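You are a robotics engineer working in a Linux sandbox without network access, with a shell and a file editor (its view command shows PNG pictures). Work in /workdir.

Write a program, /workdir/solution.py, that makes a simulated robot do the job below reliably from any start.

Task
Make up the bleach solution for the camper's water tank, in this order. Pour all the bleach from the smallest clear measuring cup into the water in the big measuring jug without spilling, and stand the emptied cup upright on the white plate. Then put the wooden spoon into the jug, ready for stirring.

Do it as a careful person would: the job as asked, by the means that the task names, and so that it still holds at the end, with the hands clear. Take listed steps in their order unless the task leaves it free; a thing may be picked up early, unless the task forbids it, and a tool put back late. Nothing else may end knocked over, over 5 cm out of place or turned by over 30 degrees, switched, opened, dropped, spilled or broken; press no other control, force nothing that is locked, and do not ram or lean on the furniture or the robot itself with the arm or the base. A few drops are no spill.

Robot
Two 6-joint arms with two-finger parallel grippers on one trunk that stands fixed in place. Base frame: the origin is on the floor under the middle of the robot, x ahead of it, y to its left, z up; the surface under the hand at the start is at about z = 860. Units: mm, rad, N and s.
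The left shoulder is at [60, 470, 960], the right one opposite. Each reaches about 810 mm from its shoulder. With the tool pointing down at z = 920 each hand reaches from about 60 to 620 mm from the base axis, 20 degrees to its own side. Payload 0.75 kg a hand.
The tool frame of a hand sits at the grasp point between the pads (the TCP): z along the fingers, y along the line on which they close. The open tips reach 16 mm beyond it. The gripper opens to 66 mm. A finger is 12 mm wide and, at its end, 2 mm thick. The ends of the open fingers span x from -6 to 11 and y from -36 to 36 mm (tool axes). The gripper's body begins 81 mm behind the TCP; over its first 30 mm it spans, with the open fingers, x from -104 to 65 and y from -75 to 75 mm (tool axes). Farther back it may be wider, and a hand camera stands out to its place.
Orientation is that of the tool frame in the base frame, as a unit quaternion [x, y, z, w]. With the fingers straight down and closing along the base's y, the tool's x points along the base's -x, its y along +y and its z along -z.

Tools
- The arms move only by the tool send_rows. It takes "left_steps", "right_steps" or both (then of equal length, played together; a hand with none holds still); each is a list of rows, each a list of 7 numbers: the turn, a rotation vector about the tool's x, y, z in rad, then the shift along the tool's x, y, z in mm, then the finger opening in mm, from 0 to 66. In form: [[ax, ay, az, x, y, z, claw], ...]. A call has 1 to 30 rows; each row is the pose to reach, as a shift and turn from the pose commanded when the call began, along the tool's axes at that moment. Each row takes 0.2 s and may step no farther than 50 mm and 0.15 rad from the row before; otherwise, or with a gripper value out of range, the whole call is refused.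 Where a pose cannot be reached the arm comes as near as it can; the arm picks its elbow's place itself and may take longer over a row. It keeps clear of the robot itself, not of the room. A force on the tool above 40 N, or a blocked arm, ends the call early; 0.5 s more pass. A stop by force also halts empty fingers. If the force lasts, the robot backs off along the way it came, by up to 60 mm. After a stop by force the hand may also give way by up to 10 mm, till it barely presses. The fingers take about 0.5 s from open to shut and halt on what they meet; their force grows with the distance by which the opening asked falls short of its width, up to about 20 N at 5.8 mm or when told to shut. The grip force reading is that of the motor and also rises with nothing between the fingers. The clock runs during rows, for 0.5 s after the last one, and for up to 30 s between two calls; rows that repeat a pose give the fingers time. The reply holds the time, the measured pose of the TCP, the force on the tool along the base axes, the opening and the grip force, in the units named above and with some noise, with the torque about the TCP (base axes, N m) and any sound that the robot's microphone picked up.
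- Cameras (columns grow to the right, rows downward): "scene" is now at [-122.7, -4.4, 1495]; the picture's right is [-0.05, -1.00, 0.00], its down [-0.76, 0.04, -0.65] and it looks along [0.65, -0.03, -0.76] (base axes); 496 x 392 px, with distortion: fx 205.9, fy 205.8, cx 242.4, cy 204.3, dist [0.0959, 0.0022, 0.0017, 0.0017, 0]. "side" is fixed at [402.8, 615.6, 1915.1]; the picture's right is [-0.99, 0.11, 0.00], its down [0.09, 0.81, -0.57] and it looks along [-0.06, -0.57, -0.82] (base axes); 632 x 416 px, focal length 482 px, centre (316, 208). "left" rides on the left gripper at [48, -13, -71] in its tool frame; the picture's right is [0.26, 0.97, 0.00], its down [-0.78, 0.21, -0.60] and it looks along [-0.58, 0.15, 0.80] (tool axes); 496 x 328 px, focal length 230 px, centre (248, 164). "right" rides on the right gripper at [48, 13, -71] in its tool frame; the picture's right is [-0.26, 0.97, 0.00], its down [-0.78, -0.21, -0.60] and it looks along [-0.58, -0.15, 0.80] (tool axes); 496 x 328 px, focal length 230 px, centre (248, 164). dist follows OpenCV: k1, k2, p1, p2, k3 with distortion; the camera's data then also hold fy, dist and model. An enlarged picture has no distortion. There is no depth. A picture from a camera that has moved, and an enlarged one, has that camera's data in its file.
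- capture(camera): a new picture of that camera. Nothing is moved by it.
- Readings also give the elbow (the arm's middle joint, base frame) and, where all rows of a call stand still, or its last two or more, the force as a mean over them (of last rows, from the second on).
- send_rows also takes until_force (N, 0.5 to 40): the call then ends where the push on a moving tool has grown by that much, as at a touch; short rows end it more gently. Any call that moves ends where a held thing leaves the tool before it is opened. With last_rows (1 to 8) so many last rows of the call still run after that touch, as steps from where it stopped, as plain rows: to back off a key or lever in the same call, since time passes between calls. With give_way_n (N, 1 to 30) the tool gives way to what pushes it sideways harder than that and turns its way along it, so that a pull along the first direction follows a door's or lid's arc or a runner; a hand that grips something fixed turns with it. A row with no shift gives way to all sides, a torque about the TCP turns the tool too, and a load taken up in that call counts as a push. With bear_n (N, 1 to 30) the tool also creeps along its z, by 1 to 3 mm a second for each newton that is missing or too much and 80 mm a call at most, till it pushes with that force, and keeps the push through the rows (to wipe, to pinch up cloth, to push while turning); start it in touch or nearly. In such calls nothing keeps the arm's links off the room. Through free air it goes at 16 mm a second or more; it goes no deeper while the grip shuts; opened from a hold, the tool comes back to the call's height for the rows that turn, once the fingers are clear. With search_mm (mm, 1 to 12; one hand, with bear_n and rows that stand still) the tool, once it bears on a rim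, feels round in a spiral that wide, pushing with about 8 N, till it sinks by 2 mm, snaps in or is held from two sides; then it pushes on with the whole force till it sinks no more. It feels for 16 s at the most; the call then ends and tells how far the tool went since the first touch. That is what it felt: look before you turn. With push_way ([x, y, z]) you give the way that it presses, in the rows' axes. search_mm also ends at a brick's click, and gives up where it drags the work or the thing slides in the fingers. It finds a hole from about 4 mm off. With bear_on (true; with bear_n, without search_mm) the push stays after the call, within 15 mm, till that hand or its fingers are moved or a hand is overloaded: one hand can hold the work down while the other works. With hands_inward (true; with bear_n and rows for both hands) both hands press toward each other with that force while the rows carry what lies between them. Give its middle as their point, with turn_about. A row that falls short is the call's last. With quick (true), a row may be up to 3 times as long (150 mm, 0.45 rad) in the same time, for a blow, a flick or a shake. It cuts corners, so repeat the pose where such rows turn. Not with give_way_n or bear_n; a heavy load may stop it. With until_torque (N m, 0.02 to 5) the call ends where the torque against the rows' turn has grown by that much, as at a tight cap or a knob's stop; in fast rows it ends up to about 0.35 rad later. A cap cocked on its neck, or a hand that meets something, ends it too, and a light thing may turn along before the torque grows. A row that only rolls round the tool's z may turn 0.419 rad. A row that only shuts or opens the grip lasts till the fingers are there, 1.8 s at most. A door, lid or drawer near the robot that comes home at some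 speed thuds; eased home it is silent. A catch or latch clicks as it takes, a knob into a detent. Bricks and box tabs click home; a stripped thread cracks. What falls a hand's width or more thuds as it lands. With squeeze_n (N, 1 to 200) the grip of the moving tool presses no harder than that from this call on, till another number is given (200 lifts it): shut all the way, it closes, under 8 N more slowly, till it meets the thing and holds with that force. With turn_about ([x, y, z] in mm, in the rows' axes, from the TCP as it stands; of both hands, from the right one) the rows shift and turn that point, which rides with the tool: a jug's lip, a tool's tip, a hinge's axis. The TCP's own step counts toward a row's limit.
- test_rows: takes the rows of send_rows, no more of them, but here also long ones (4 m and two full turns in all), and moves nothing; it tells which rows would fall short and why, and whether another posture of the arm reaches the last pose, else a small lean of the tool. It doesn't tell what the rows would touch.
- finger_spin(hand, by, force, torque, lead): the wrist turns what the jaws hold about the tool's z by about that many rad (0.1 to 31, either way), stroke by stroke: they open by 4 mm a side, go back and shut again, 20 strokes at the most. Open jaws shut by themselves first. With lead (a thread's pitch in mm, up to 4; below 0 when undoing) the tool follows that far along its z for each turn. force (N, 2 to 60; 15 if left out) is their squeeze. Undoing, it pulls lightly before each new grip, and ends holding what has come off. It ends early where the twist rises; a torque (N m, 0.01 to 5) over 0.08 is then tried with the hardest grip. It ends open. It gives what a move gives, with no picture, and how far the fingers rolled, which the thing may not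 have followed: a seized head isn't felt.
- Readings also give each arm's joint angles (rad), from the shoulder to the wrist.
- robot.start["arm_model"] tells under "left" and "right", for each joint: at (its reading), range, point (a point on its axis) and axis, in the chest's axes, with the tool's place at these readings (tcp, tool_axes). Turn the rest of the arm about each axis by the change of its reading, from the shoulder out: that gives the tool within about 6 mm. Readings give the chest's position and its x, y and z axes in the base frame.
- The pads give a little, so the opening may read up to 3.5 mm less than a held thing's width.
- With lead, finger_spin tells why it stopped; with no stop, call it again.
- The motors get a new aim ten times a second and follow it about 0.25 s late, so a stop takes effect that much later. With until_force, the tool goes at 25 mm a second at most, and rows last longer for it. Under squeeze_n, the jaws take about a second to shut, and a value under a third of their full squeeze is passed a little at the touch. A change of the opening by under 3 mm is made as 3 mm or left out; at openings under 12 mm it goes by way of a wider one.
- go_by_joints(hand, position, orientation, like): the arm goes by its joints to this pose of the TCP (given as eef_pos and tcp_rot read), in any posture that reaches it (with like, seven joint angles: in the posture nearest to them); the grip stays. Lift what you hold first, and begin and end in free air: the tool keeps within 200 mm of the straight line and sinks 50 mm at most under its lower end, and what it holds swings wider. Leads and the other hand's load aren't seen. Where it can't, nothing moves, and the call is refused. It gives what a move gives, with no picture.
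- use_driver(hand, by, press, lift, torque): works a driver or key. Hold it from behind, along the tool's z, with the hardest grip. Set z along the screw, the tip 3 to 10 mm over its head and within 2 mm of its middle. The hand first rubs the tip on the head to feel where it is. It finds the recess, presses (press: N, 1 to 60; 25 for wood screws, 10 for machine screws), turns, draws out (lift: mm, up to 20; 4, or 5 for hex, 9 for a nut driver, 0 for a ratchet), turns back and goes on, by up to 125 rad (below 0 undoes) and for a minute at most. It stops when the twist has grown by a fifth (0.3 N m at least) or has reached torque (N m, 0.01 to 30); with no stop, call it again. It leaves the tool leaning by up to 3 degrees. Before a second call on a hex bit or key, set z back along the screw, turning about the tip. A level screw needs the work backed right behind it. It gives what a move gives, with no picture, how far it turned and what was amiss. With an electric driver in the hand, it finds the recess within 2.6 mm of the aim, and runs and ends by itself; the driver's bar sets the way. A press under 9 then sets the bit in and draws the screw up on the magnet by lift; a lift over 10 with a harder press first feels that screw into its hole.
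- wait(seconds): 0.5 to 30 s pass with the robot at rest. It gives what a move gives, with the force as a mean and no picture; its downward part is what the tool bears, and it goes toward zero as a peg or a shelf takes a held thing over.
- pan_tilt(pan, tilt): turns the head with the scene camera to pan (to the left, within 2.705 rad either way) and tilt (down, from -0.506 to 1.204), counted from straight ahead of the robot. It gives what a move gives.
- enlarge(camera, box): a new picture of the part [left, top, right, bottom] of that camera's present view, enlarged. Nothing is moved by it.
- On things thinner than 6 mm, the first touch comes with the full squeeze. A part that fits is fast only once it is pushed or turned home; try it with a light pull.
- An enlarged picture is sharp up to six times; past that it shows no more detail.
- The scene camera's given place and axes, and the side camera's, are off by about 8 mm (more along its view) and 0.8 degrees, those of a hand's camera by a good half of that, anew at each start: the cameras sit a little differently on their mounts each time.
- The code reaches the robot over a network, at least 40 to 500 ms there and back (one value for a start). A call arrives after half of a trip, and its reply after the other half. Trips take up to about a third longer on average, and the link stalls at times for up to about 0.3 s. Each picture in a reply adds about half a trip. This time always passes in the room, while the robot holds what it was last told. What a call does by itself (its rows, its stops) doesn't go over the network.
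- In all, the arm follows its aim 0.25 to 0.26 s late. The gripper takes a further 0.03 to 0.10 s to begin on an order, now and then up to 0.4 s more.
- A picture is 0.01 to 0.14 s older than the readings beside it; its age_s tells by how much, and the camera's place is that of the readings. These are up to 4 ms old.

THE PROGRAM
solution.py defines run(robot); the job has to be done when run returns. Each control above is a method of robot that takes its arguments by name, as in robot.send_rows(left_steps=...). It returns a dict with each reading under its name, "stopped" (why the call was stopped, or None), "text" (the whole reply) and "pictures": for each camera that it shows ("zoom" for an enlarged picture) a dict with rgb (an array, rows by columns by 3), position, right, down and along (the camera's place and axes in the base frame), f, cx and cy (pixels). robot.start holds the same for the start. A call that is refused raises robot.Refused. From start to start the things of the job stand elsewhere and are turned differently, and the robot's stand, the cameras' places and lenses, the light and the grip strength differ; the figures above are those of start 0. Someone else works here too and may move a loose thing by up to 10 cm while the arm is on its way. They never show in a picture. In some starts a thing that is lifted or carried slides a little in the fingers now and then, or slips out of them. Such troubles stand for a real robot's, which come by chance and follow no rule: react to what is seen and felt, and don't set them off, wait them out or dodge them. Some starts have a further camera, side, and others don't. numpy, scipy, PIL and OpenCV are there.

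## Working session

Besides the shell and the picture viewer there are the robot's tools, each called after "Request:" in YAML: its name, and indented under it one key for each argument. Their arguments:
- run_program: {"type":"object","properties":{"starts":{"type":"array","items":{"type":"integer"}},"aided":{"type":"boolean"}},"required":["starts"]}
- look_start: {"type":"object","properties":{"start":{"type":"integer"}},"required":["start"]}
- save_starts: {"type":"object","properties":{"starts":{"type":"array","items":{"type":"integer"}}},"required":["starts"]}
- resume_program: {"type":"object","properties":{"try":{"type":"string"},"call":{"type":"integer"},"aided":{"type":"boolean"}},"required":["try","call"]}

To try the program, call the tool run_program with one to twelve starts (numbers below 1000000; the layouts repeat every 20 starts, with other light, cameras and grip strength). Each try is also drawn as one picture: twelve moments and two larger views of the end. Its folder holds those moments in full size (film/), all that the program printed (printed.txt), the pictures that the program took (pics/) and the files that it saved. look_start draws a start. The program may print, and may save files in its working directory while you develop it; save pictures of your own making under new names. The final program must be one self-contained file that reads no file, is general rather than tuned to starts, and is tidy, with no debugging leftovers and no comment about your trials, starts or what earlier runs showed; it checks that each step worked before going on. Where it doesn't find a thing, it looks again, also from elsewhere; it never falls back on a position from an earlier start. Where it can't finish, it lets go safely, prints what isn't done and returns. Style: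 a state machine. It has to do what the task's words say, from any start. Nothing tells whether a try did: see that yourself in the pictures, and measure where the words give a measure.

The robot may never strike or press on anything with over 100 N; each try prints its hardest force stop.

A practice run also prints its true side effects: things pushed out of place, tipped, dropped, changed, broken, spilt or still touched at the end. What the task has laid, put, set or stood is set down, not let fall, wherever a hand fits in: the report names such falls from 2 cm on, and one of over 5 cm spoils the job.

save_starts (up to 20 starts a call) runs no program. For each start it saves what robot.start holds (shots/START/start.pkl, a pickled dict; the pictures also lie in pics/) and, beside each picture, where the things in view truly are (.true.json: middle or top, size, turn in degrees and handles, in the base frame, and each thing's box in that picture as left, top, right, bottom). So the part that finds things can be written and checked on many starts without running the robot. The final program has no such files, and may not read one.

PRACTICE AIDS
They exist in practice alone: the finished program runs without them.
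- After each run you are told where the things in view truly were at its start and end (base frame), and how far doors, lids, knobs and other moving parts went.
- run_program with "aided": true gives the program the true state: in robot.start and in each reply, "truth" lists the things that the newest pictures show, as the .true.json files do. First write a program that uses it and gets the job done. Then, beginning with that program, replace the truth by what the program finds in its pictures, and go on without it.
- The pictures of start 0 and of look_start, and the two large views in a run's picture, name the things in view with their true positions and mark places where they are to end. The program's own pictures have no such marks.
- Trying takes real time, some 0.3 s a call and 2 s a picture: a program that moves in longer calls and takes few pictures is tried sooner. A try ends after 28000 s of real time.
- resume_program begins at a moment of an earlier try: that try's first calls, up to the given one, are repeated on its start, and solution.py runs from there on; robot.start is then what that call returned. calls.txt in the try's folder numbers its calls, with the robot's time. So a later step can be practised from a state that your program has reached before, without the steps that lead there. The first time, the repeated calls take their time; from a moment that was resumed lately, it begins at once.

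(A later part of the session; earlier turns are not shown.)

View /workdir/pics/a.png

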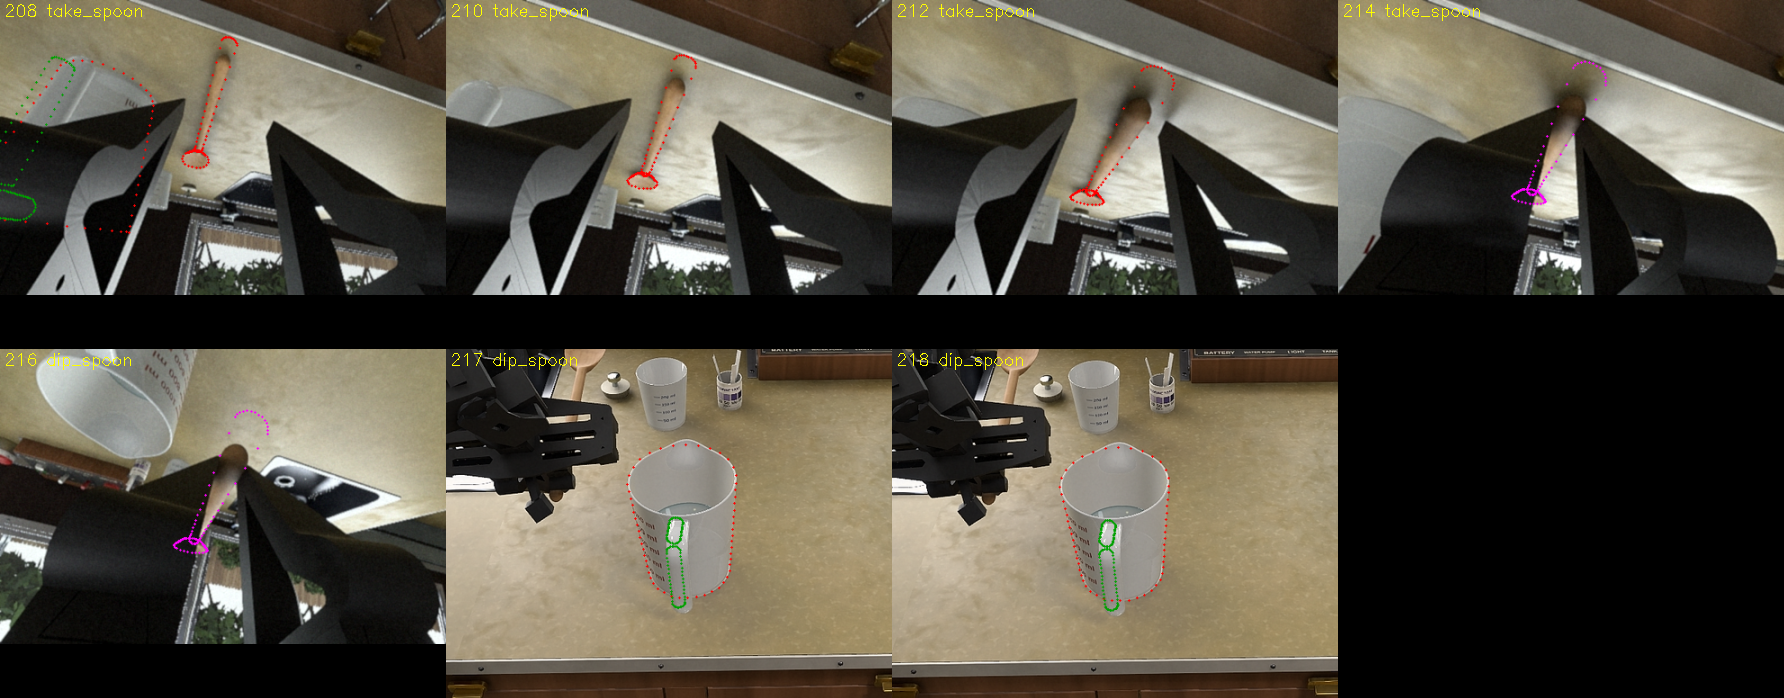

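```bash
cd /workdir && wc -l src/*.py && cat src/00_head.py src/10_arm.py
```

```text
  117 src/00_head.py
  178 src/10_arm.py
  175 src/20_match.py
  335 src/25_sight.py
  331 src/30_plan.py
  376 src/40_job.py
 1512 total
"""Make up the bleach solution for the camper's water tank.

One hand pours the small cup into the jug and stands it on the plate; the other hand
then stands the wooden spoon in the jug.  The things are found by fitting their outlines to
the pictures, and the same fits calibrate the cameras and the arms as the job goes on.

Units are mm and rad.  A pose is a 4 x 4 matrix in the base frame; most functions also take
whole arrays of poses.
"""
from collections import namedtuple

import cv2
import numpy as np
from scipy.ndimage import label, maximum_filter1d, uniform_filter1d
from scipy.optimize import least_squares
from scipy.spatial import cKDTree
from scipy.spatial.transform import Rotation

X, Y, Z = 0, 1, 2
DEG = np.pi / 180

COUNTER_Z = 860.0
OPEN, SHUT = 66.0, 0.0
FINGER_REACH = 16.0            # of the tips, beyond the TCP

Vessel = namedtuple("Vessel", "foot rim height")        # two radii and the height
CUP = Vessel(21.0, 27.0, 62.0)
JUG = Vessel(50.5, 60.0, 144.5)
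JUG_FLOOR, JUG_SPOUT, JUG_HANDLE = 5.0, 12.0, 95.0
PLATE_RADIUS, PLATE_RIM, PLATE_FLOOR = 99.5, 19.5, 6.0
SPOON_LENGTH, HANDLE_RADIUS = 299.0, 6.0
BOWL_LENGTH, BOWL_WIDTH = 85.0, 48.0


class Setback(Exception):
    """A step did not work; the state machine decides how to go on."""


# ---------------------------------------------------------------------------- geometry

def shift(x=0.0, y=0.0, z=0.0):
    x, y, z = np.broadcast_arrays(x, y, z)
    pose = np.tile(np.eye(4), x.shape + (1, 1))
    pose[..., :3, 3] = np.stack([x, y, z], -1)
    return pose


def turn(axis, angle):
    angle = np.asarray(angle, float)
    pose = np.tile(np.eye(4), angle.shape + (1, 1))
    i, j = (axis + 1) % 3, (axis + 2) % 3
    pose[..., i, i] = pose[..., j, j] = np.cos(angle)
    pose[..., j, i], pose[..., i, j] = np.sin(angle), -np.sin(angle)
    return pose


def screw(six):
    """The pose given by a shift and a rotation vector."""
    pose = shift(*six[:3])
    pose[:3, :3] = cv2.Rodrigues(np.array(six[3:], float))[0]
    return pose


def unscrew(pose):
    return np.concatenate([spot(pose), Rotation.from_matrix(pose[..., :3, :3]).as_rotvec()], -1)


def spot(pose):
    return pose[..., :3, 3]


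def inverse(pose):
    return np.linalg.inv(pose)


def apply(pose, points):
    """Points (..., n, 3) taken from the frame of a pose into its parent's frame."""
    return points @ np.swapaxes(pose[..., :3, :3], -1, -2) + spot(pose)[..., None, :]


def norm(vectors):
    return np.linalg.norm(vectors, axis=-1)


def span(count):
    return np.linspace(0.0, 1.0, count)


def options(*values):
    """All combinations of the values, as one flat array for each argument."""
    return [grid.ravel() for grid in np.meshgrid(*values, indexing="ij")]


def line(start, end, count=16):
    """Poses on the straight way from one pose to another."""
    twist = unscrew(inverse(start) @ end)
    return np.array([start @ screw(twist * part) for part in span(count)])


def aimed(azimuth, pitch, roll=0.0):
    """The tool pointing along an azimuth, pitched below the horizon and rolled about itself."""
    return turn(Z, azimuth) @ turn(Y, np.pi / 2 + pitch) @ turn(Z, roll)


def heading(pose, axis=X):
    return np.arctan2(pose[..., 1, axis], pose[..., 0, axis])


def lean(pose):
    """The angle between a pose's z axis and the vertical."""
    return np.arccos(np.clip(pose[..., 2, 2], -1, 1))


def standing(x, y, yaw=0.0):
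    """The pose of a thing on the counter."""
    return shift(x, y, COUNTER_Z) @ turn(Z, yaw)


# ---------------------------------------------------------------------------- the arms

def hand_balls(gap):
    """Balls (x, y, z, radius in the tool frame) that enclose the gripper; the fingers come first."""
    fingers = [(x, side * (gap / 2 + y), z, radius)
               for x, y, z, radius in [(2, 1, 9, 8), (1, 3, -8, 12), (0, 6, -32, 19), (0, 8, -60, 28)]
               for side in (-1, 1)]
    body = [(0, -48, -100, 36), (0, 0, -100, 36), (0, 48, -100, 36),
            (50, -13, -80, 17), (50, 13, -80, 17), (-45, 0, -122, 26), (-86, 0, -116, 34),
            (0, 0, -150, 38), (0, 0, -205, 50)]
    return np.array(fingers + body, float)


class Arm:
    """Kinematics and motion of one arm.

    Joint angles and poses are the true ones: `offset`, which the pictures calibrate, is what
    the joints truly have more than their readings.  The left arm is the right one mirrored.
    """
    JOINTS = [0, 1, 3, 4, 5, 6]                 # the third of the seven readings is a dummy

    def __init__(self, robot, hand):
        self.robot, self.hand = robot, hand
        self.side = 1.0 if hand == "left" else -1.0
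        self.mirror = np.diag([1.0, -self.side, 1.0, 1.0])
        model = robot.start["arm_model"][hand]
        points = np.array(model["point"] + [model["tcp"]]) + robot.start["chest position"]
        self.shoulder = points[1]
        points = apply(self.mirror, points)
        self.base = shift(*points[1])
        upper_arm = self.base @ turn(Z, model["at"][0]) @ turn(Y, model["at"][1])
        self.elbow = apply(inverse(upper_arm), points[3:4])[0] * [1, 0, 1]
        self.forearm = norm(points[5] - points[3])
        self.hand_length = norm(points[7] - points[5])
        self.limits = np.array(model["range"])[self.JOINTS]
        self.offset = np.zeros(6)
        self.extra_lag = np.zeros((2, 6))       # learnt, for joints turning down and up
        self.claw = OPEN
        self.read(robot.start)
        self.commanded = self.forward(self.reading)

    def read(self, reply):
        self.reading = np.array(reply[f"{self.hand}_joint angles"])[self.JOINTS]
        self.gap = reply[f"{self.hand}_finger_gap"]

    @property
    def joints(self):
        return self.reading + self.offset

    @property
    def tool(self):
        return self.forward(self.joints)

    def frames(self, joints):
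        """The poses of the elbow and the tool."""
        q = np.moveaxis(joints, -1, 0)
        elbow = self.base @ turn(Z, q[0]) @ turn(Y, q[1]) @ shift(*self.elbow) @ turn(Y, q[2])
        tool = (elbow @ shift(z=self.forearm) @ turn(Z, q[3]) @ turn(Y, q[4]) @ turn(Z, q[5])
                @ shift(z=self.hand_length))
        return self.mirror @ elbow @ self.mirror, self.mirror @ tool @ self.mirror

    def forward(self, joints):
        return self.frames(joints)[1]

    def solve(self, tool):
        """The joint angles for tool poses, elbow up and wrist bent forward; NaN if too far."""
        tool = self.mirror @ tool @ self.mirror
        wrist = spot(tool) - self.hand_length * tool[..., :3, Z] - spot(self.base)
        upper, fore, far = norm(self.elbow), self.forearm, norm(wrist)
        far = np.where(far < upper + fore - 5, far, np.nan)
        yaw = np.arctan2(wrist[..., Y], wrist[..., X])
        slope = np.arctan2(norm(wrist[..., :2]), wrist[..., Z])
        first = (slope - np.arctan2(self.elbow[X], self.elbow[Z])
                 - np.arccos(np.clip((upper**2 + far**2 - fore**2) / (2 * upper * far), -1, 1)))
        second = slope + np.arccos(np.clip((fore**2 + far**2 - upper**2) / (2 * fore * far), -1, 1))
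        rest = turn(Y, -second) @ turn(Z, -yaw) @ tool
        return np.stack([yaw, first, second - first, heading(rest, Z), lean(rest),
                         np.arctan2(rest[..., 2, 1], -rest[..., 2, 0])], -1)

    def bearing(self, point):
        """The azimuth of a point as seen from the shoulder."""
        return np.arctan2(point[Y] - self.shoulder[Y], point[X] - self.shoulder[X])

    def balls(self, joints, gap):
        """Centres and radii of balls that enclose the gripper and the forearm."""
        elbow, tool = self.frames(joints)
        hand = hand_balls(gap)
        forearm = np.outer(span(5)[:-1], [0, 0, self.forearm])
        centres = np.concatenate([apply(tool, hand[:, :3]), apply(elbow, forearm)], -2)
        return centres, np.append(hand[:, 3], [45.0] * len(forearm))

    def strain(self, paths):
        """How awkward joint paths (..., steps, 6) are: 0 if easy, infinite if impossible.

        A nearly straight elbow counts too, as the joints' friction then reads as a great force.
        """
        slack = np.minimum(paths - self.limits[:, 0], self.limits[:, 1] - paths).min((-1, -2))
        bend = paths[..., 4].min(-1)
        jump = np.abs(np.diff(paths, axis=-2)).max((-1, -2), initial=0.0)
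        elbow = paths[..., 2].min(-1)
        cost = 40 * np.maximum(0.3 - slack, 0) + 40 * np.maximum(0.4 - bend, 0) + 400 * np.maximum(1.0 - elbow, 0) ** 2
        return np.where((slack > 0.07) & (bend > 0.14) & (elbow > 0.5) & (jump < 1.0), cost, np.inf)

    def lag(self, joints, drive):
        """How far soft joints rest from their command after turning down (-1) or up (+1)."""
        lifting = 1.7 + 1.45 * np.sin(joints[1] + 0.2)
        down = DEG * np.array([0.2, lifting, 0.8, 0.38, 0.4, 0.2]) + self.extra_lag[0]
        up = DEG * np.array([-0.24, 0.15, -0.22, -0.35, -0.25, -0.28]) + self.extra_lag[1]
        return (down + up) / 2 + drive * (up - down) / 2

    def swing(self, joints):
        """Go by the joints through free air; this also tells what pose is commanded."""
        aim = joints - self.offset
        aim = aim - self.lag(joints, np.clip((joints - self.joints) / (0.15 * DEG), -1, 1))
        tool = self.forward(aim)
        self.order(self.robot.go_by_joints, tool, hand=self.hand, like=np.insert(aim, 2, 0.0).tolist(),
                   position=spot(tool).tolist(), orientation=Rotation.from_matrix(tool[:3, :3]).as_quat().tolist())

    def move(self, path, speed=150.0, learn=True):
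        """Go from here along a joint path, at about `speed` mm/s and gently at both ends."""
        path = np.vstack([self.joints, path])
        if not np.isfinite(path).all():
            raise Setback(f"the {self.hand} arm does not reach")
        steps = unscrew(inverse(self.forward(path[:-1])) @ self.forward(path[1:]))
        lengths = np.max([norm(steps[:, :3]), 250 * norm(steps[:, 3:]),
                          180 * np.abs(np.diff(path, axis=0)).max(1)], axis=0)
        way = np.append(0.0, np.cumsum(lengths + 1e-6))
        paces = np.convolve(np.ones(int(np.ceil(way[-1] / (0.2 * speed)))), np.ones(3))
        marks = way[-1] * np.cumsum(paces) / paces.sum()
        stops = np.stack([np.interp(marks, way, angles) for angles in path.T], -1)
        aims, drive = [], np.zeros(6)
        for before, stop in zip(np.vstack([path[0], stops]), stops):
            drive = np.clip(drive + (stop - before) / (0.15 * DEG), -1, 1)
            aims.append(stop - self.offset - self.lag(stop, drive))
        self.send(self.forward(np.array(aims)))
        if norm(spot(self.tool) - spot(self.forward(path[-1]))) > 35:
            raise Setback(f"the {self.hand} arm fell short")
        if learn:
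            error = np.clip(self.joints - path[-1], -0.5 * DEG, 0.5 * DEG)
            self.extra_lag += 0.8 * error * np.array([drive < -0.9, drive > 0.9])
            self.extra_lag = np.clip(self.extra_lag, -1.0 * DEG, 1.0 * DEG)

    def slide(self, tool, speed=150.0, within=None, learn=True):
        """Go straight to a pose and, if asked, correct till the TCP is within so many mm."""
        self.move(self.solve(line(self.tool, tool)[1:]), speed, learn)
        for _ in range(2):
            if within is None or norm(spot(self.tool) - spot(tool)) < within:
                break
            self.move(self.solve(tool), speed)

    def grip(self, claw):
        self.claw = claw
        self.send([self.commanded] * 2)

    def send(self, poses):
        """Command poses in turn, with further rows wherever a step would be too long."""
        rows = [self.commanded]
        for pose in poses:
            step = unscrew(inverse(rows[-1]) @ pose)
            rows += list(line(rows[-1], pose, 2 + int(max(norm(step[:3]) / 48, norm(step[3:]) / 0.14)))[1:])
        for first in range(1, len(rows), 30):
            batch = np.array(rows[first:first + 30])
            steps = [[*six[3:], *six[:3], self.claw]
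                     for six in unscrew(inverse(rows[first - 1]) @ batch).tolist()]
            self.order(self.robot.send_rows, batch[-1], **{f"{self.hand}_steps": steps})

    def order(self, control, last_pose, **arguments):
        """Call one of the robot's controls and keep track of the pose that is commanded."""
        try:
            reply = control(**arguments)
        except self.robot.Refused as refusal:
            raise Setback(f"a move of the {self.hand} arm was refused: {refusal}")
        self.read(reply)
        self.commanded = self.forward(self.reading) if reply["stopped"] else last_pose
        if reply["stopped"]:
            raise Setback(f"the {self.hand} arm was stopped: {reply['stopped']}")
```

```bash
cd /workdir && cat src/20_match.py
```

```text
# ---------------------------------------------------------------------------- outlines in pictures

def cone(start, end, foot, rim, stretch=1.0):
    """A truncated cone between two points (x, z) of a thing: its frame and its two radii."""
    x, z = np.subtract(end, start)
    frame = shift(start[0], 0, start[1]) @ turn(Y, np.arctan2(x, z))
    return frame @ np.diag([stretch, 1, np.hypot(x, z), 1]), foot, rim


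SHAPES = {
    "cup": [cone((0, 0), (0, CUP.height), CUP.foot, CUP.rim)],
    "jug": [cone((0, 0), (0, JUG.height), JUG.foot, JUG.rim)],
    "jug handle": [cone((62, 137), (86, 137), 7, 7), cone((94, 127), (93, 44), 7, 7)],
    "plate": [cone((0, 16), (0, PLATE_RIM), PLATE_RADIUS - 1, PLATE_RADIUS)],
    "spoon": [cone((88, HANDLE_RADIUS), (SPOON_LENGTH, HANDLE_RADIUS), HANDLE_RADIUS, HANDLE_RADIUS),
              cone((43, 2), (43, 12), 14, 24, stretch=1.8)],
    "spoon's end": [cone((180, HANDLE_RADIUS), (SPOON_LENGTH, HANDLE_RADIUS), HANDLE_RADIUS, HANDLE_RADIUS)],
}
# What marks a thing's edge: the weight of a step in brightness either way; the mix of
# brightness, yellowness and redness that tends to rise going outward; and how surely it does.
EDGE_CUES = {"fingers": (0.0, (1, 0, 0), 1.0), "spoon": (0.12, (0, 0, -1.5), 0.7),
             "spoon's end": (0.25, (0, 0, -1.5), 0.5)}
PALE_EDGE_CUE = (0.7, (0, 1.2, 0), 0.25)


def outline(name, eye, count=30):
    """Anticlockwise loops (..., parts, points, 3) round a thing's parts, seen from eyes (..., 3)."""
    loops = []
    part = (np.arange(count) + 0.5) / count
    for frame, foot, rim in SHAPES[name]:
        x, y, z = np.moveaxis(apply(inverse(frame), eye[..., None, :]), -1, 0)
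        wall = np.arccos(np.clip((foot + (rim - foot) * z) / (np.hypot(x, y) + 1e-6), -1, 1))
        near, far = wall * (2 * part - 1), wall + 2 * (np.pi - wall) * part
        angles = np.concatenate([np.where(z > 0, near, -far), wall + 0 * part,
                                 np.where(z > 1, far, -near), -wall + 0 * part], -1) + np.arctan2(y, x)
        side = np.where(wall <= 0, 1, np.where(wall >= np.pi, 0, part))
        heights = np.concatenate([0 * side, side, 1 + 0 * side, side[..., ::-1]], -1)
        radii = foot + (rim - foot) * heights
        loops.append(apply(frame, np.stack([radii * np.cos(angles), radii * np.sin(angles), heights], -1)))
    return np.stack(loops, -3)


def spout_outline(bulge):
    """The jug's rim opposite its handle, bulging by so much."""
    angles = np.linspace(-0.3, 0.3, 24)
    radii = JUG.rim + bulge * np.exp(-(angles / 0.3) ** 2)
    return spot(turn(Z, angles) @ shift(-radii, 0, JUG.height))[None]


def finger_corners(gap, back):
    """The corners of the finger on the +y side, so far back from its tip, in the tool frame."""
    near, far, thick = 7.2 + 0.24 * back, -2.5 - 0.17 * back, 1.8 + 0.33 * back
    return np.array([(near, thick, 0), (near, 0, 0), (far, 0, 0), (far, thick, 0)]) + [0, gap / 2, FINGER_REACH - back]


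def finger_outline(gap):
    """The outline of the two fingers' ends as the hand's camera sees them, in the tool frame."""
    tip, root = finger_corners(gap, 0.0), finger_corners(gap, 30.0)
    part = (np.arange(8)[:, None] + 0.5) / 8
    edge = np.vstack([start + part * (end - start) for start, end in [(root[0], tip[0]), tip[1:3], (tip[2], root[2])]])
    return np.array([edge, edge[::-1] * [1, -1, 1]])


class View:
    """One picture, in which outlines are matched.  Poses and points are in the camera's frame."""

    def __init__(self, picture):
        self.focal, self.centre = picture["f"], np.array([picture["cx"], picture["cy"]])
        red, green, blue = np.moveaxis(np.log(picture["rgb"].astype(np.float32) + 20), -1, 0)
        self.tones = np.dstack([(red + green + blue) / 3, (red + green) / 2 - blue, red - green])
        self.depth = np.full(red.shape, np.inf, np.float32)
        self.slopes = {}

    def project(self, points):
        return self.focal * points[..., :2] / np.maximum(points[..., 2:], 8) + self.centre

    def sample(self, image, pixels):
        """An image's values at pixels; 0 outside it."""
        flat = pixels.reshape(-1, 2).astype(np.float32) - 0.5
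        rows = np.resize(flat, (len(flat) // 512 + 1, 512, 2))
        values = cv2.remap(image, rows, None, cv2.INTER_LINEAR).reshape(-1, *image.shape[2:])
        return values[:len(flat)].reshape(pixels.shape[:-1] + image.shape[2:])

    def hide_behind(self, bodies):
        """Take it that nothing is seen behind these convex bodies, each (points, depth)."""
        self.depth[:] = 1e5
        for points, depth in sorted(bodies, key=lambda body: -body[1]):
            if (points[:, Z] > 8).any():
                hull = cv2.convexHull(np.clip(self.project(points), -5000, 5000).astype(np.int32))
                cv2.fillConvexPoly(self.depth, hull, float(depth))
        self.depth = cv2.erode(self.depth, np.ones((5, 5)), borderValue=0)

    def trace(self, loops):
        """The pixels along outlines, their outward normals, the mm they stand for, and which are seen."""
        pixels = self.project(loops)
        tangents = np.gradient(pixels, axis=-2)
        lengths = norm(tangents) + 1e-6
        normals = tangents[..., ::-1] * [-1, 1] / lengths[..., None]
        seen = (self.sample(self.depth, pixels) > loops[..., Z]) & (loops[..., Z] > 15)
        return pixels, normals, lengths * np.maximum(loops[..., Z], 8) / self.focal, seen

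    def contrast(self, name, pixels, normals, blur):
        """How much an edge of the kind that the thing makes stands out from its surroundings."""
        brightness, tint, sure = EDGE_CUES.get(name, PALE_EDGE_CUE)
        blur = round(float(np.clip(blur, 1.0, 8.0)) * 2) / 2
        if (name, blur) not in self.slopes:
            layers = np.dstack([self.tones[..., 0] * brightness, self.tones @ np.float32(tint)])
            slopes = np.dstack(np.gradient(cv2.GaussianBlur(layers, (0, 0), blur), axis=(1, 0))) * 2.5 * blur
            busy = cv2.GaussianBlur(np.minimum(norm(slopes), 0.05), (0, 0), 4 + 2 * blur)
            self.slopes[name, blur] = (slopes / (0.008 + busy)[..., None]).astype(np.float32)
        slopes = self.sample(self.slopes[name, blur], pixels)
        across = slopes[..., :2] * normals[..., :1] + slopes[..., 2:] * normals[..., 1:]
        along = slopes[..., :2] * normals[..., 1:] - slopes[..., 2:] * normals[..., :1]
        return np.maximum((1 - sure) * norm(across) + sure * across[..., 1] - norm(along), 0)

    def rate(self, name, loops, blur, play=(0.0,)):
        """The mm of outlines that lie on fitting edges, that can be seen, and that there are."""
        pixels, normals, lengths, seen = self.trace(loops)
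        support = edge_weight(np.max([self.contrast(name, pixels + off * normals, normals, blur) for off in play], 0))
        return Rating(*((lengths * share).sum((-1, -2)) for share in (seen * support, seen, 1)))

    def merits(self, name, poses, step):
        """The merits of many poses of a thing that lie about `step` mm apart."""
        blur = 0.4 * step * self.focal / np.median(norm(spot(poses)))
        count = 6 if len(poses) > 20000 else 12
        return np.concatenate([
            self.rate(name, apply(some[:, None], outline(name, spot(inverse(some)), count)), blur).merit
            for some in np.array_split(poses, len(poses) // 2000 + 1)])

    def fit(self, name, loops_from, pivot, pose, slack):
        """Move a pose about a pivot, by about `slack`, till its outline lies on the edges."""
        rest, six = inverse(pivot) @ pose, np.zeros(6)
        scale = self.focal / max(norm(spot(pivot)), 60)
        for reach in np.maximum(scale * np.array([9, 6, 4, 2.5, 1.5]), 2.5):
            points = loops_from(spot(inverse(pose)))
            pixels, normals, lengths, seen = self.trace(apply(pose, points))
            steps = np.linspace(-1, 1, 41)
            probes = pixels[..., None, :] + reach * steps[:, None] * normals[..., None, :]
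            contrast = self.contrast(name, probes, normals[..., None, :], reach / 8)
            best = (contrast * np.exp(-steps**2 / 2)).argmax(-1)
            weights = lengths * seen * edge_weight(contrast.max(-1)) * (best % 40 > 0)
            edges = Edges(self, points, pixels + reach * steps[best][..., None] * normals, normals,
                          np.sqrt(weights / 18), max(reach / 3, 0.6 + 0.3 * scale))
            six = least_squares(lambda six: np.append(six / slack, edges.misfit(pivot @ screw(six) @ rest)),
                                six, x_scale=slack, max_nfev=8).x
            pose = pivot @ screw(six) @ rest
        loops, play = apply(pose, loops_from(spot(inverse(pose)))), 0.4 + 0.4 * scale
        return Match(pose, edges, self.rate(name, loops, 0.3 * scale, (-play, 0, play)))


def edge_weight(contrast):
    return contrast**2 / (contrast**2 + 1)


Match = namedtuple("Match", "pose edges rating")


class Rating(namedtuple("Rating", "matched seen whole")):
    @property
    def merit(self):
        return self.matched - 0.4 * self.seen

    def passes(self, share, length):
        """Whether at least that share of the visible outline is matched, and so many mm."""
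        return self.matched > max(share * self.seen, length)


class Edges(namedtuple("Edges", "view points pixels normals weights spread")):
    """Outline points of a thing, paired with the edges found for them in a view."""

    def misfit(self, pose):
        """The weighted distances from the edges; far ones count for little."""
        off = ((self.view.project(apply(pose, self.points)) - self.pixels) * self.normals).sum(-1)
        return (self.weights * np.sign(off) * np.sqrt(np.log1p((off / self.spread) ** 2))).ravel()
```

```bash
cd /workdir && cat src/25_sight.py
```

```text
# ---------------------------------------------------------------------------- sight

SEEN, MOVED, MISSING, HIDDEN = "seen", "moved", "missing", "hidden"
SURE = {"cup": (0.7, 110), "jug": (0.62, 220), "plate": (0.8, 220), "spoon": (0.66, 110),
        "spoon's end": (0.66, 110)}
SOMEONES_REACH = 130.0          # how far from its known place a thing is looked for

Region = namedtuple("Region", "x y")            # of the counter: the least and the most of each


def corners(region):
    return np.stack(options(region.x, region.y, [COUNTER_Z, COUNTER_Z + 60]), -1)


def sigmas(x, y, z, *degrees):
    return np.array([x, y, z, *np.multiply(degrees, DEG)])


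def camera_pose(picture):
    pose = shift(*picture["position"])
    axes = np.array([picture["right"], picture["down"], picture["along"]]).T
    pose[:3, :3] = Rotation.from_matrix(axes).as_matrix()
    return pose


def middle(name):
    """The pose of a thing's middle in its own frame."""
    return shift(SPOON_LENGTH / 2 if name == "spoon" else 0.0)


def hull_points(name):
    """For each part of a thing, points round its two ends."""
    ring = np.array([(np.cos(angle), np.sin(angle), 0) for angle in np.arange(16) * np.pi / 8])
    return [apply(frame, np.vstack([foot * ring, rim * ring + [0, 0, 1]])) for frame, foot, rim in SHAPES[name]]


def around(points, radius):
    return (points[..., None, :] + radius * np.vstack([np.eye(3), -np.eye(3)])).reshape(-1, 3)


def peaks(merits, poses, count):
    """The best few poses that are not close to a better one."""
    marks = apply(poses, np.array([[0.0, 0, 0], [0, 0, 60], [150, 0, 0]]))
    found = []
    while len(found) < count and merits.max() > 0:
        found.append(poses[merits.argmax()])
        merits = np.where(norm(marks - marks[merits.argmax()]).max(-1) < 22, 0, merits)
    return found


class Sight:
    """What the pictures tell of the things, the cameras and the arms.

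    It is a Kalman filter whose state has a row of six small corrections for each camera's
    mount, for each arm's joint readings and for each thing's pose.
    """
    ROWS = {name: row for row, name in enumerate(
        ["scene", "right", "left", "right joints", "left joints", "cup", "jug", "plate", "spoon"])}

    def __init__(self, robot, arms):
        self.robot, self.arms = robot, arms
        self.lenses = dict(robot.start["pictures"])
        self.mounts = {arm: inverse(arm.forward(arm.reading)) @ camera_pose(self.lenses[arm.hand]) for arm in arms}
        self.postures = {arm: arm.reading for arm in arms}
        self.anchors = {}               # name: (the arm that holds it or None, pivot, pose from there)
        self.yaws = DEG * np.arange(0, 360, 4)
        self.yaw_votes = np.zeros(len(self.yaws))
        self.state = np.zeros((len(self.ROWS), 6))
        self.covariance = np.eye(self.state.size)
        self.reset("scene", sigmas(7, 7, 9, 0.6, 0.6, 0.6))
        for arm in arms:
            self.reset(arm.hand, sigmas(3.5, 3.5, 4.5, 0.4, 0.4, 0.4))
            self.reset(f"{arm.hand} joints", DEG * np.array([1.0, 1.0, 1.0, 2.5, 2.5, 3.0]))

    # -- the filter

    def block(self, name):
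        return slice(6 * self.ROWS[name], 6 * self.ROWS[name] + 6)

    def reset(self, name, spread):
        self.state[self.ROWS[name]] = 0
        self.covariance[self.block(name)] = self.covariance[:, self.block(name)] = 0
        self.loosen(name, spread)

    def loosen(self, name, spread):
        self.covariance[self.block(name), self.block(name)] += np.diag(spread**2)

    def absorb(self, match, predict, limit=np.inf):
        """Correct the state by a match, unless that is more of a surprise than the limit."""
        root = np.linalg.cholesky(self.covariance + 1e-12 * np.eye(self.state.size))

        def moved(units):
            return self.state + (root @ units).reshape(self.state.shape)

        seen = match.pose
        units = np.zeros(self.state.size)
        twists = 1e-3 * np.eye(6) * [1, 1, 1, 0.01, 0.01, 0.01]
        misfit = match.edges.misfit(seen)
        slopes = np.array([(match.edges.misfit(seen @ screw(six)) - misfit) / six.sum() for six in twists]).T
        for _ in range(2):
            off = [unscrew(inverse(seen) @ predict(moved(units + nudge)))
                   for nudge in np.vstack([0 * units, 0.01 * np.eye(len(units))])]
            gains = slopes @ (np.array(off[1:]) - off[0]).T / 0.01
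            errors = misfit + slopes @ off[0] - gains @ units
            information = np.eye(len(units)) + gains.T @ gains
            units = -np.linalg.solve(information, gains.T @ errors)
        surprise = norm(units) ** 2 + norm(errors + gains @ units) ** 2 - norm(misfit) ** 2
        if surprise > limit:
            return False
        self.state = moved(units)
        self.covariance = root @ np.linalg.solve(information, root.T)
        for arm in self.arms:
            arm.offset = self.state[self.ROWS[f"{arm.hand} joints"]].copy()
        return True

    def tool(self, arm, state):
        return arm.forward(arm.reading + state[self.ROWS[f"{arm.hand} joints"]]) if arm else np.eye(4)

    def mount(self, arm, state):
        return self.mounts[arm] @ screw(state[self.ROWS[arm.hand]])

    def eye(self, arm, picture, state):
        """The true pose of an arm's camera, or else of the head's."""
        if arm:
            return self.tool(arm, state) @ self.mount(arm, state)
        return camera_pose(picture) @ screw(state[self.ROWS["scene"]])

    def pose(self, name, state=None):
        state = self.state if state is None else state
        arm, pivot, rest = self.anchors[name]
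        return self.tool(arm, state) @ pivot @ screw(state[self.ROWS[name]]) @ rest

    # -- what is where

    def put(self, name, pose, doubt=20.0):
        """Take a thing to rest at about this pose."""
        self.anchors[name] = None, pose @ middle(name), inverse(middle(name))
        self.reset(name, sigmas(doubt, doubt, 0.7, 0.3, 0.3, 8 if name == "spoon" else 0.1))

    def take(self, name, arm, hold):
        """Take a thing to be in a hand, at about this pose in the tool frame but centred by the fingers."""
        axis = hold[:3, X if name == "spoon" else Z]
        level = screw(np.append([0, 0, 0], np.cross(axis, axis * [1, 0, 1]))) @ hold
        self.anchors[name] = arm, np.eye(4), shift(y=-spot(level)[Y]) @ level
        self.reset(name, sigmas(8, 1.5, 8, 3, 10, 3))

    def forget(self, name):
        self.anchors.pop(name, None)

    def holder(self, name):
        return self.anchors[name][0] if name in self.anchors else None

    def hold(self, name):
        return inverse(self.holder(name).tool) @ self.pose(name)

    @property
    def things(self):
        """The poses of the things that rest somewhere."""
        found = {name: self.pose(name) for name, (arm, _, _) in self.anchors.items() if not arm}
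        for name, yaw in {"cup": 0.0, "plate": 0.0, "jug": self.yaws[self.yaw_votes.argmax()]}.items():
            if name in found:
                found[name] = shift(*spot(found[name])) @ turn(Z, yaw)
        return found

    # -- looking

    def turn_head(self, pan, tilt):
        self.robot.pan_tilt(pan=pan, tilt=tilt)
        self.lenses["scene"] = self.robot.capture(camera="scene")["pictures"]["scene"]

    def picture(self, arm, points):
        """An enlarged picture, by an arm's camera or else the head's, that just holds the points."""
        camera = arm.hand if arm else "scene"
        lens = self.lenses[camera]
        seen = apply(inverse(self.eye(arm, lens, self.state)), points)
        rays = seen[:, :2] / np.maximum(seen[:, 2:], 10)
        rays *= 1 + lens.get("dist", [0])[0] * np.minimum(norm(rays), 1.5)[:, None] ** 2
        pixels = rays * lens["f"] + [lens["cx"], lens["cy"]]
        size = np.array(lens["rgb"].shape[1::-1])
        low, high = np.clip(pixels.min(0), 0, size), np.clip(pixels.max(0), 0, size)
        half = size / 2 * np.clip(((high - low) / size).max(), 1 / 6, 1)
        centre = np.clip((low + high) / 2, half, size - half)
        box = np.round(np.append(centre - half, centre + half)).astype(int)
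        return self.robot.enlarge(camera=camera, box=box.tolist())["pictures"]["zoom"]

    def look(self, names, arm=None):
        """Look again at known things; tells for each whether it is SEEN, MOVED, MISSING or HIDDEN."""
        points = [around(apply(self.pose(name), part), SOMEONES_REACH) for name in names for part in hull_points(name)]
        if arm:
            points.append(around(spot(arm.tool), 70))
        picture = self.picture(arm, np.vstack(points))
        view = self.prepare(picture, arm)
        return {name: self.find(view, picture, arm, name, *self.guesses(name)) for name in names}

    def prepare(self, picture, arm):
        """The view of a picture; the fingers in it calibrate the mount of a hand's camera."""
        view = View(picture)
        for each in self.arms:
            travel = np.abs(each.reading - self.postures[each]).max()
            self.loosen(f"{each.hand} joints", DEG * np.sqrt(travel) * np.array([0.15, 0.2, 0.2, 0.35, 0.35, 0.35]))
            self.postures[each] = each.reading
        doubt = np.sqrt(np.trace(self.covariance[self.block(arm.hand), self.block(arm.hand)])) if arm else 0
        if doubt > 1.5 and arm.gap > SPOON_GAP - 4 and all(holder is not arm for holder, _, _ in self.anchors.values()):
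            view.hide_behind([])
            loops = finger_outline(arm.gap)
            poses = inverse(self.mount(arm, self.state)) @ shift(*options(*[np.arange(-10, 11, 2.5)] * 3))
            pose = poses[view.rate("fingers", apply(poses[:, None], loops), 3.0).merit.argmax()]
            match = view.fit("fingers", lambda eye: loops, pose, pose, sigmas(3, 3, 3, 0.4, 0.4, 0.4))
            if match.rating.passes(0.7, 80):
                self.absorb(match, lambda state: inverse(self.mount(arm, state)), 25)
        return view

    def guesses(self, name):
        """Poses that a known thing may have got to, and the distance between them."""
        arm, pose = self.anchors[name][0], self.pose(name)
        if arm:
            x, z, angle = options(np.arange(-24, 25, 4), np.arange(-24, 25, 4), DEG * np.arange(-32, 33, 4))
            return arm.tool @ shift(x, 0, z) @ turn(Y, angle) @ self.hold(name), 4.0
        offsets = np.arange(-SOMEONES_REACH, SOMEONES_REACH + 1, 6.5)
        x, y, yaw = options(offsets, offsets, DEG * np.arange(-30, 31, 5) if name == "spoon" else [0.0])
        return pose @ middle(name) @ shift(x, y) @ turn(Z, yaw) @ inverse(middle(name)), 6.5

    def occluders(self, arm, to_camera, but):
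        """Convex bodies (points and depth, in the camera's frame) that may hide a thing."""
        poses = {name: self.pose(name) for name in self.anchors if name not in (but, "plate")}
        if "jug" in poses and but != "jug handle":
            poses["jug handle"] = self.things["jug"]
        parts = [apply(pose, part) for name, pose in poses.items() for part in hull_points(name)]
        for each in self.arms:
            if each is not arm:
                centres, radii = each.balls(each.joints, each.gap)
                parts += [around(centre, 1.3 * radius + 6) for centre, radius in zip(centres, radii)]
        bodies = [(apply(to_camera, part), apply(to_camera, part)[:, Z].mean()) for part in parts]
        if arm and self.holder(but) is not arm:
            finger = np.vstack([finger_corners(arm.gap, back) for back in (0.0, 72.0)])
            bodies += [(apply(to_camera @ arm.tool, finger * [1, side, 1]), 0.0) for side in (-1, 1)]
        return bodies

    def find(self, view, picture, arm, name, guesses, step):
        """Find a thing in a view, where it is expected or else among the guesses."""
        to_camera = inverse(self.eye(arm, picture, self.state))
        view.hide_behind(self.occluders(arm, to_camera, name))
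        holder = self.holder(name)

        def fitted(pose):
            if holder:
                pivot, slack = to_camera @ holder.tool, sigmas(8, 3, 8, 4, 10, 4)
            else:
                pivot, slack = pose @ middle(name), sigmas(12, 12, 8, 2, 2, 5 if name == "spoon" else 0.1)
            return view.fit(name, lambda eye: outline(name, eye), pivot, pose, slack)

        def predict(state):
            return inverse(self.eye(arm, picture, state)) @ self.pose(name, state)

        guesses = to_camera @ guesses
        matches = [fitted(pose) for pose in peaks(view.merits(name, guesses, step), guesses, 3)]
        known = fitted(predict(self.state)) if name in self.anchors else None
        clear = [match for match in matches if match.rating.passes(*SURE[name])]
        best = max(clear, key=lambda match: match.rating.merit, default=None)
        if known and (not best or known.rating.merit > 0.85 * best.rating.merit - 5):
            best = known
        if known:
            self.loosen(name, sigmas(1.5, 0, 0.7, 0, 1.5, 0) if holder else sigmas(0.7, 0.7, 0, 0, 0, 0.3 * (name == "spoon")))
        if known and best.rating.passes(0.48, 40) and self.absorb(best, predict, 20):
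            result = SEEN
        elif best and best.rating.passes(*SURE[name]):
            self.replace(name, inverse(to_camera) @ best.pose)
            self.absorb(best, predict)
            result = MOVED
        else:
            return HIDDEN if known and known.rating.seen < 0.55 * known.rating.whole else MISSING
        if name == "jug":
            self.vote_on_yaw(view, arm, inverse(self.eye(arm, picture, self.state)), result)
        return result

    def replace(self, name, pose):
        """Start afresh with a thing that has turned up at about this pose."""
        holder = self.holder(name)
        if holder:
            self.take(name, holder, inverse(holder.tool) @ pose)
        else:
            x, y, _ = spot(pose @ middle(name))
            on_plate = name == "cup" and "plate" in self.anchors and norm(spot(self.pose("plate"))[:2] - (x, y)) < 60
            self.put(name, shift(z=PLATE_FLOOR * on_plate) @ standing(x, y, heading(pose)) @ inverse(middle(name)), 40.0)

    def vote_on_yaw(self, view, arm, to_camera, result):
        """Weigh each way that the jug may be turned by what shows of its handle and spout."""
        jug = to_camera @ shift(*spot(self.pose("jug")))
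        poses = (jug @ turn(Z, self.yaws))[:, None]
        play = np.array([-1.5, 0, 1.5]) * view.focal / norm(spot(jug))
        spout, plain = (view.rate("jug", apply(poses, spout_outline(bulge)), 1.0, play) for bulge in (JUG_SPOUT, -1))
        view.hide_behind(self.occluders(arm, to_camera, "jug handle"))
        handle = view.rate("jug", apply(poses, outline("jug handle", spot(inverse(poses[:, 0])))), 1.0, play)
        self.yaw_votes *= 0.3 if result == MOVED else 1.0
        self.yaw_votes += handle.merit + 3 * (spout.merit - plain.merit)

    def survey(self, names, region, arm=None):
        """Search a region of the counter afresh for things."""
        picture = self.picture(arm, corners(region))
        view = self.prepare(picture, arm)
        for name in names:
            step, yaws = (11.0, DEG * np.arange(0, 360, 6)) if name == "spoon" else (6.0, [0.0])
            x, y, yaw = options(np.arange(*region.x, step), np.arange(*region.y, step), yaws)
            self.find(view, picture, arm, name, standing(x, y, yaw) @ inverse(middle(name)), step)

    def clutter(self, region):
        """Points (n, 3) of a region that are not on the widest stretch of plain counter in it."""
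        picture = self.picture(None, corners(region))
        view = View(picture)
        x, y = np.meshgrid(np.arange(*region.x, 4.0), np.arange(*region.y, 4.0), indexing="ij")
        cells = spot(standing(x, y))
        tones = view.sample(view.tones, view.project(apply(inverse(self.eye(None, picture, self.state)), cells)))
        plain = norm(np.dstack(np.gradient(cv2.GaussianBlur(tones, (0, 0), 1.5), axis=(0, 1)))) < 0.03
        patches, _ = label(np.pad(plain[1:-1, 1:-1], 1))
        return cells[patches != 1 + np.bincount(patches.ravel(), minlength=2)[1:].argmax()]

    def sees_spoon_in_jug(self, arm=None):
        """Whether the spoon's handle is seen leaning on the jug's rim; if so, it is taken to be there."""
        name = "spoon's end"
        azimuth, slope = options(DEG * np.arange(0, 360, 4), DEG * np.arange(50, 75, 3))
        guesses = (self.things["jug"] @ turn(Z, azimuth) @ shift(JUG.rim - 9, 0, JUG.height) @ turn(Y, -slope)
                   @ shift((JUG_FLOOR - JUG.height) / np.sin(slope), 0, -HANDLE_RADIUS))
        picture = self.picture(arm, around(apply(guesses, hull_points(name)[0][::16]), 20))
        view = self.prepare(picture, arm)
        to_camera = inverse(self.eye(arm, picture, self.state))
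        view.hide_behind(self.occluders(arm, to_camera, "spoon"))
        guesses = to_camera @ guesses
        for pose in peaks(view.merits(name, guesses, 6.0), guesses, 3):
            match = view.fit(name, lambda eye: outline(name, eye), pose @ middle("spoon"), pose, sigmas(4, 3, 3, 1, 2, 2))
            if match.rating.passes(*SURE[name]):
                self.put("spoon", inverse(to_camera) @ match.pose)
                return True
        return False
```

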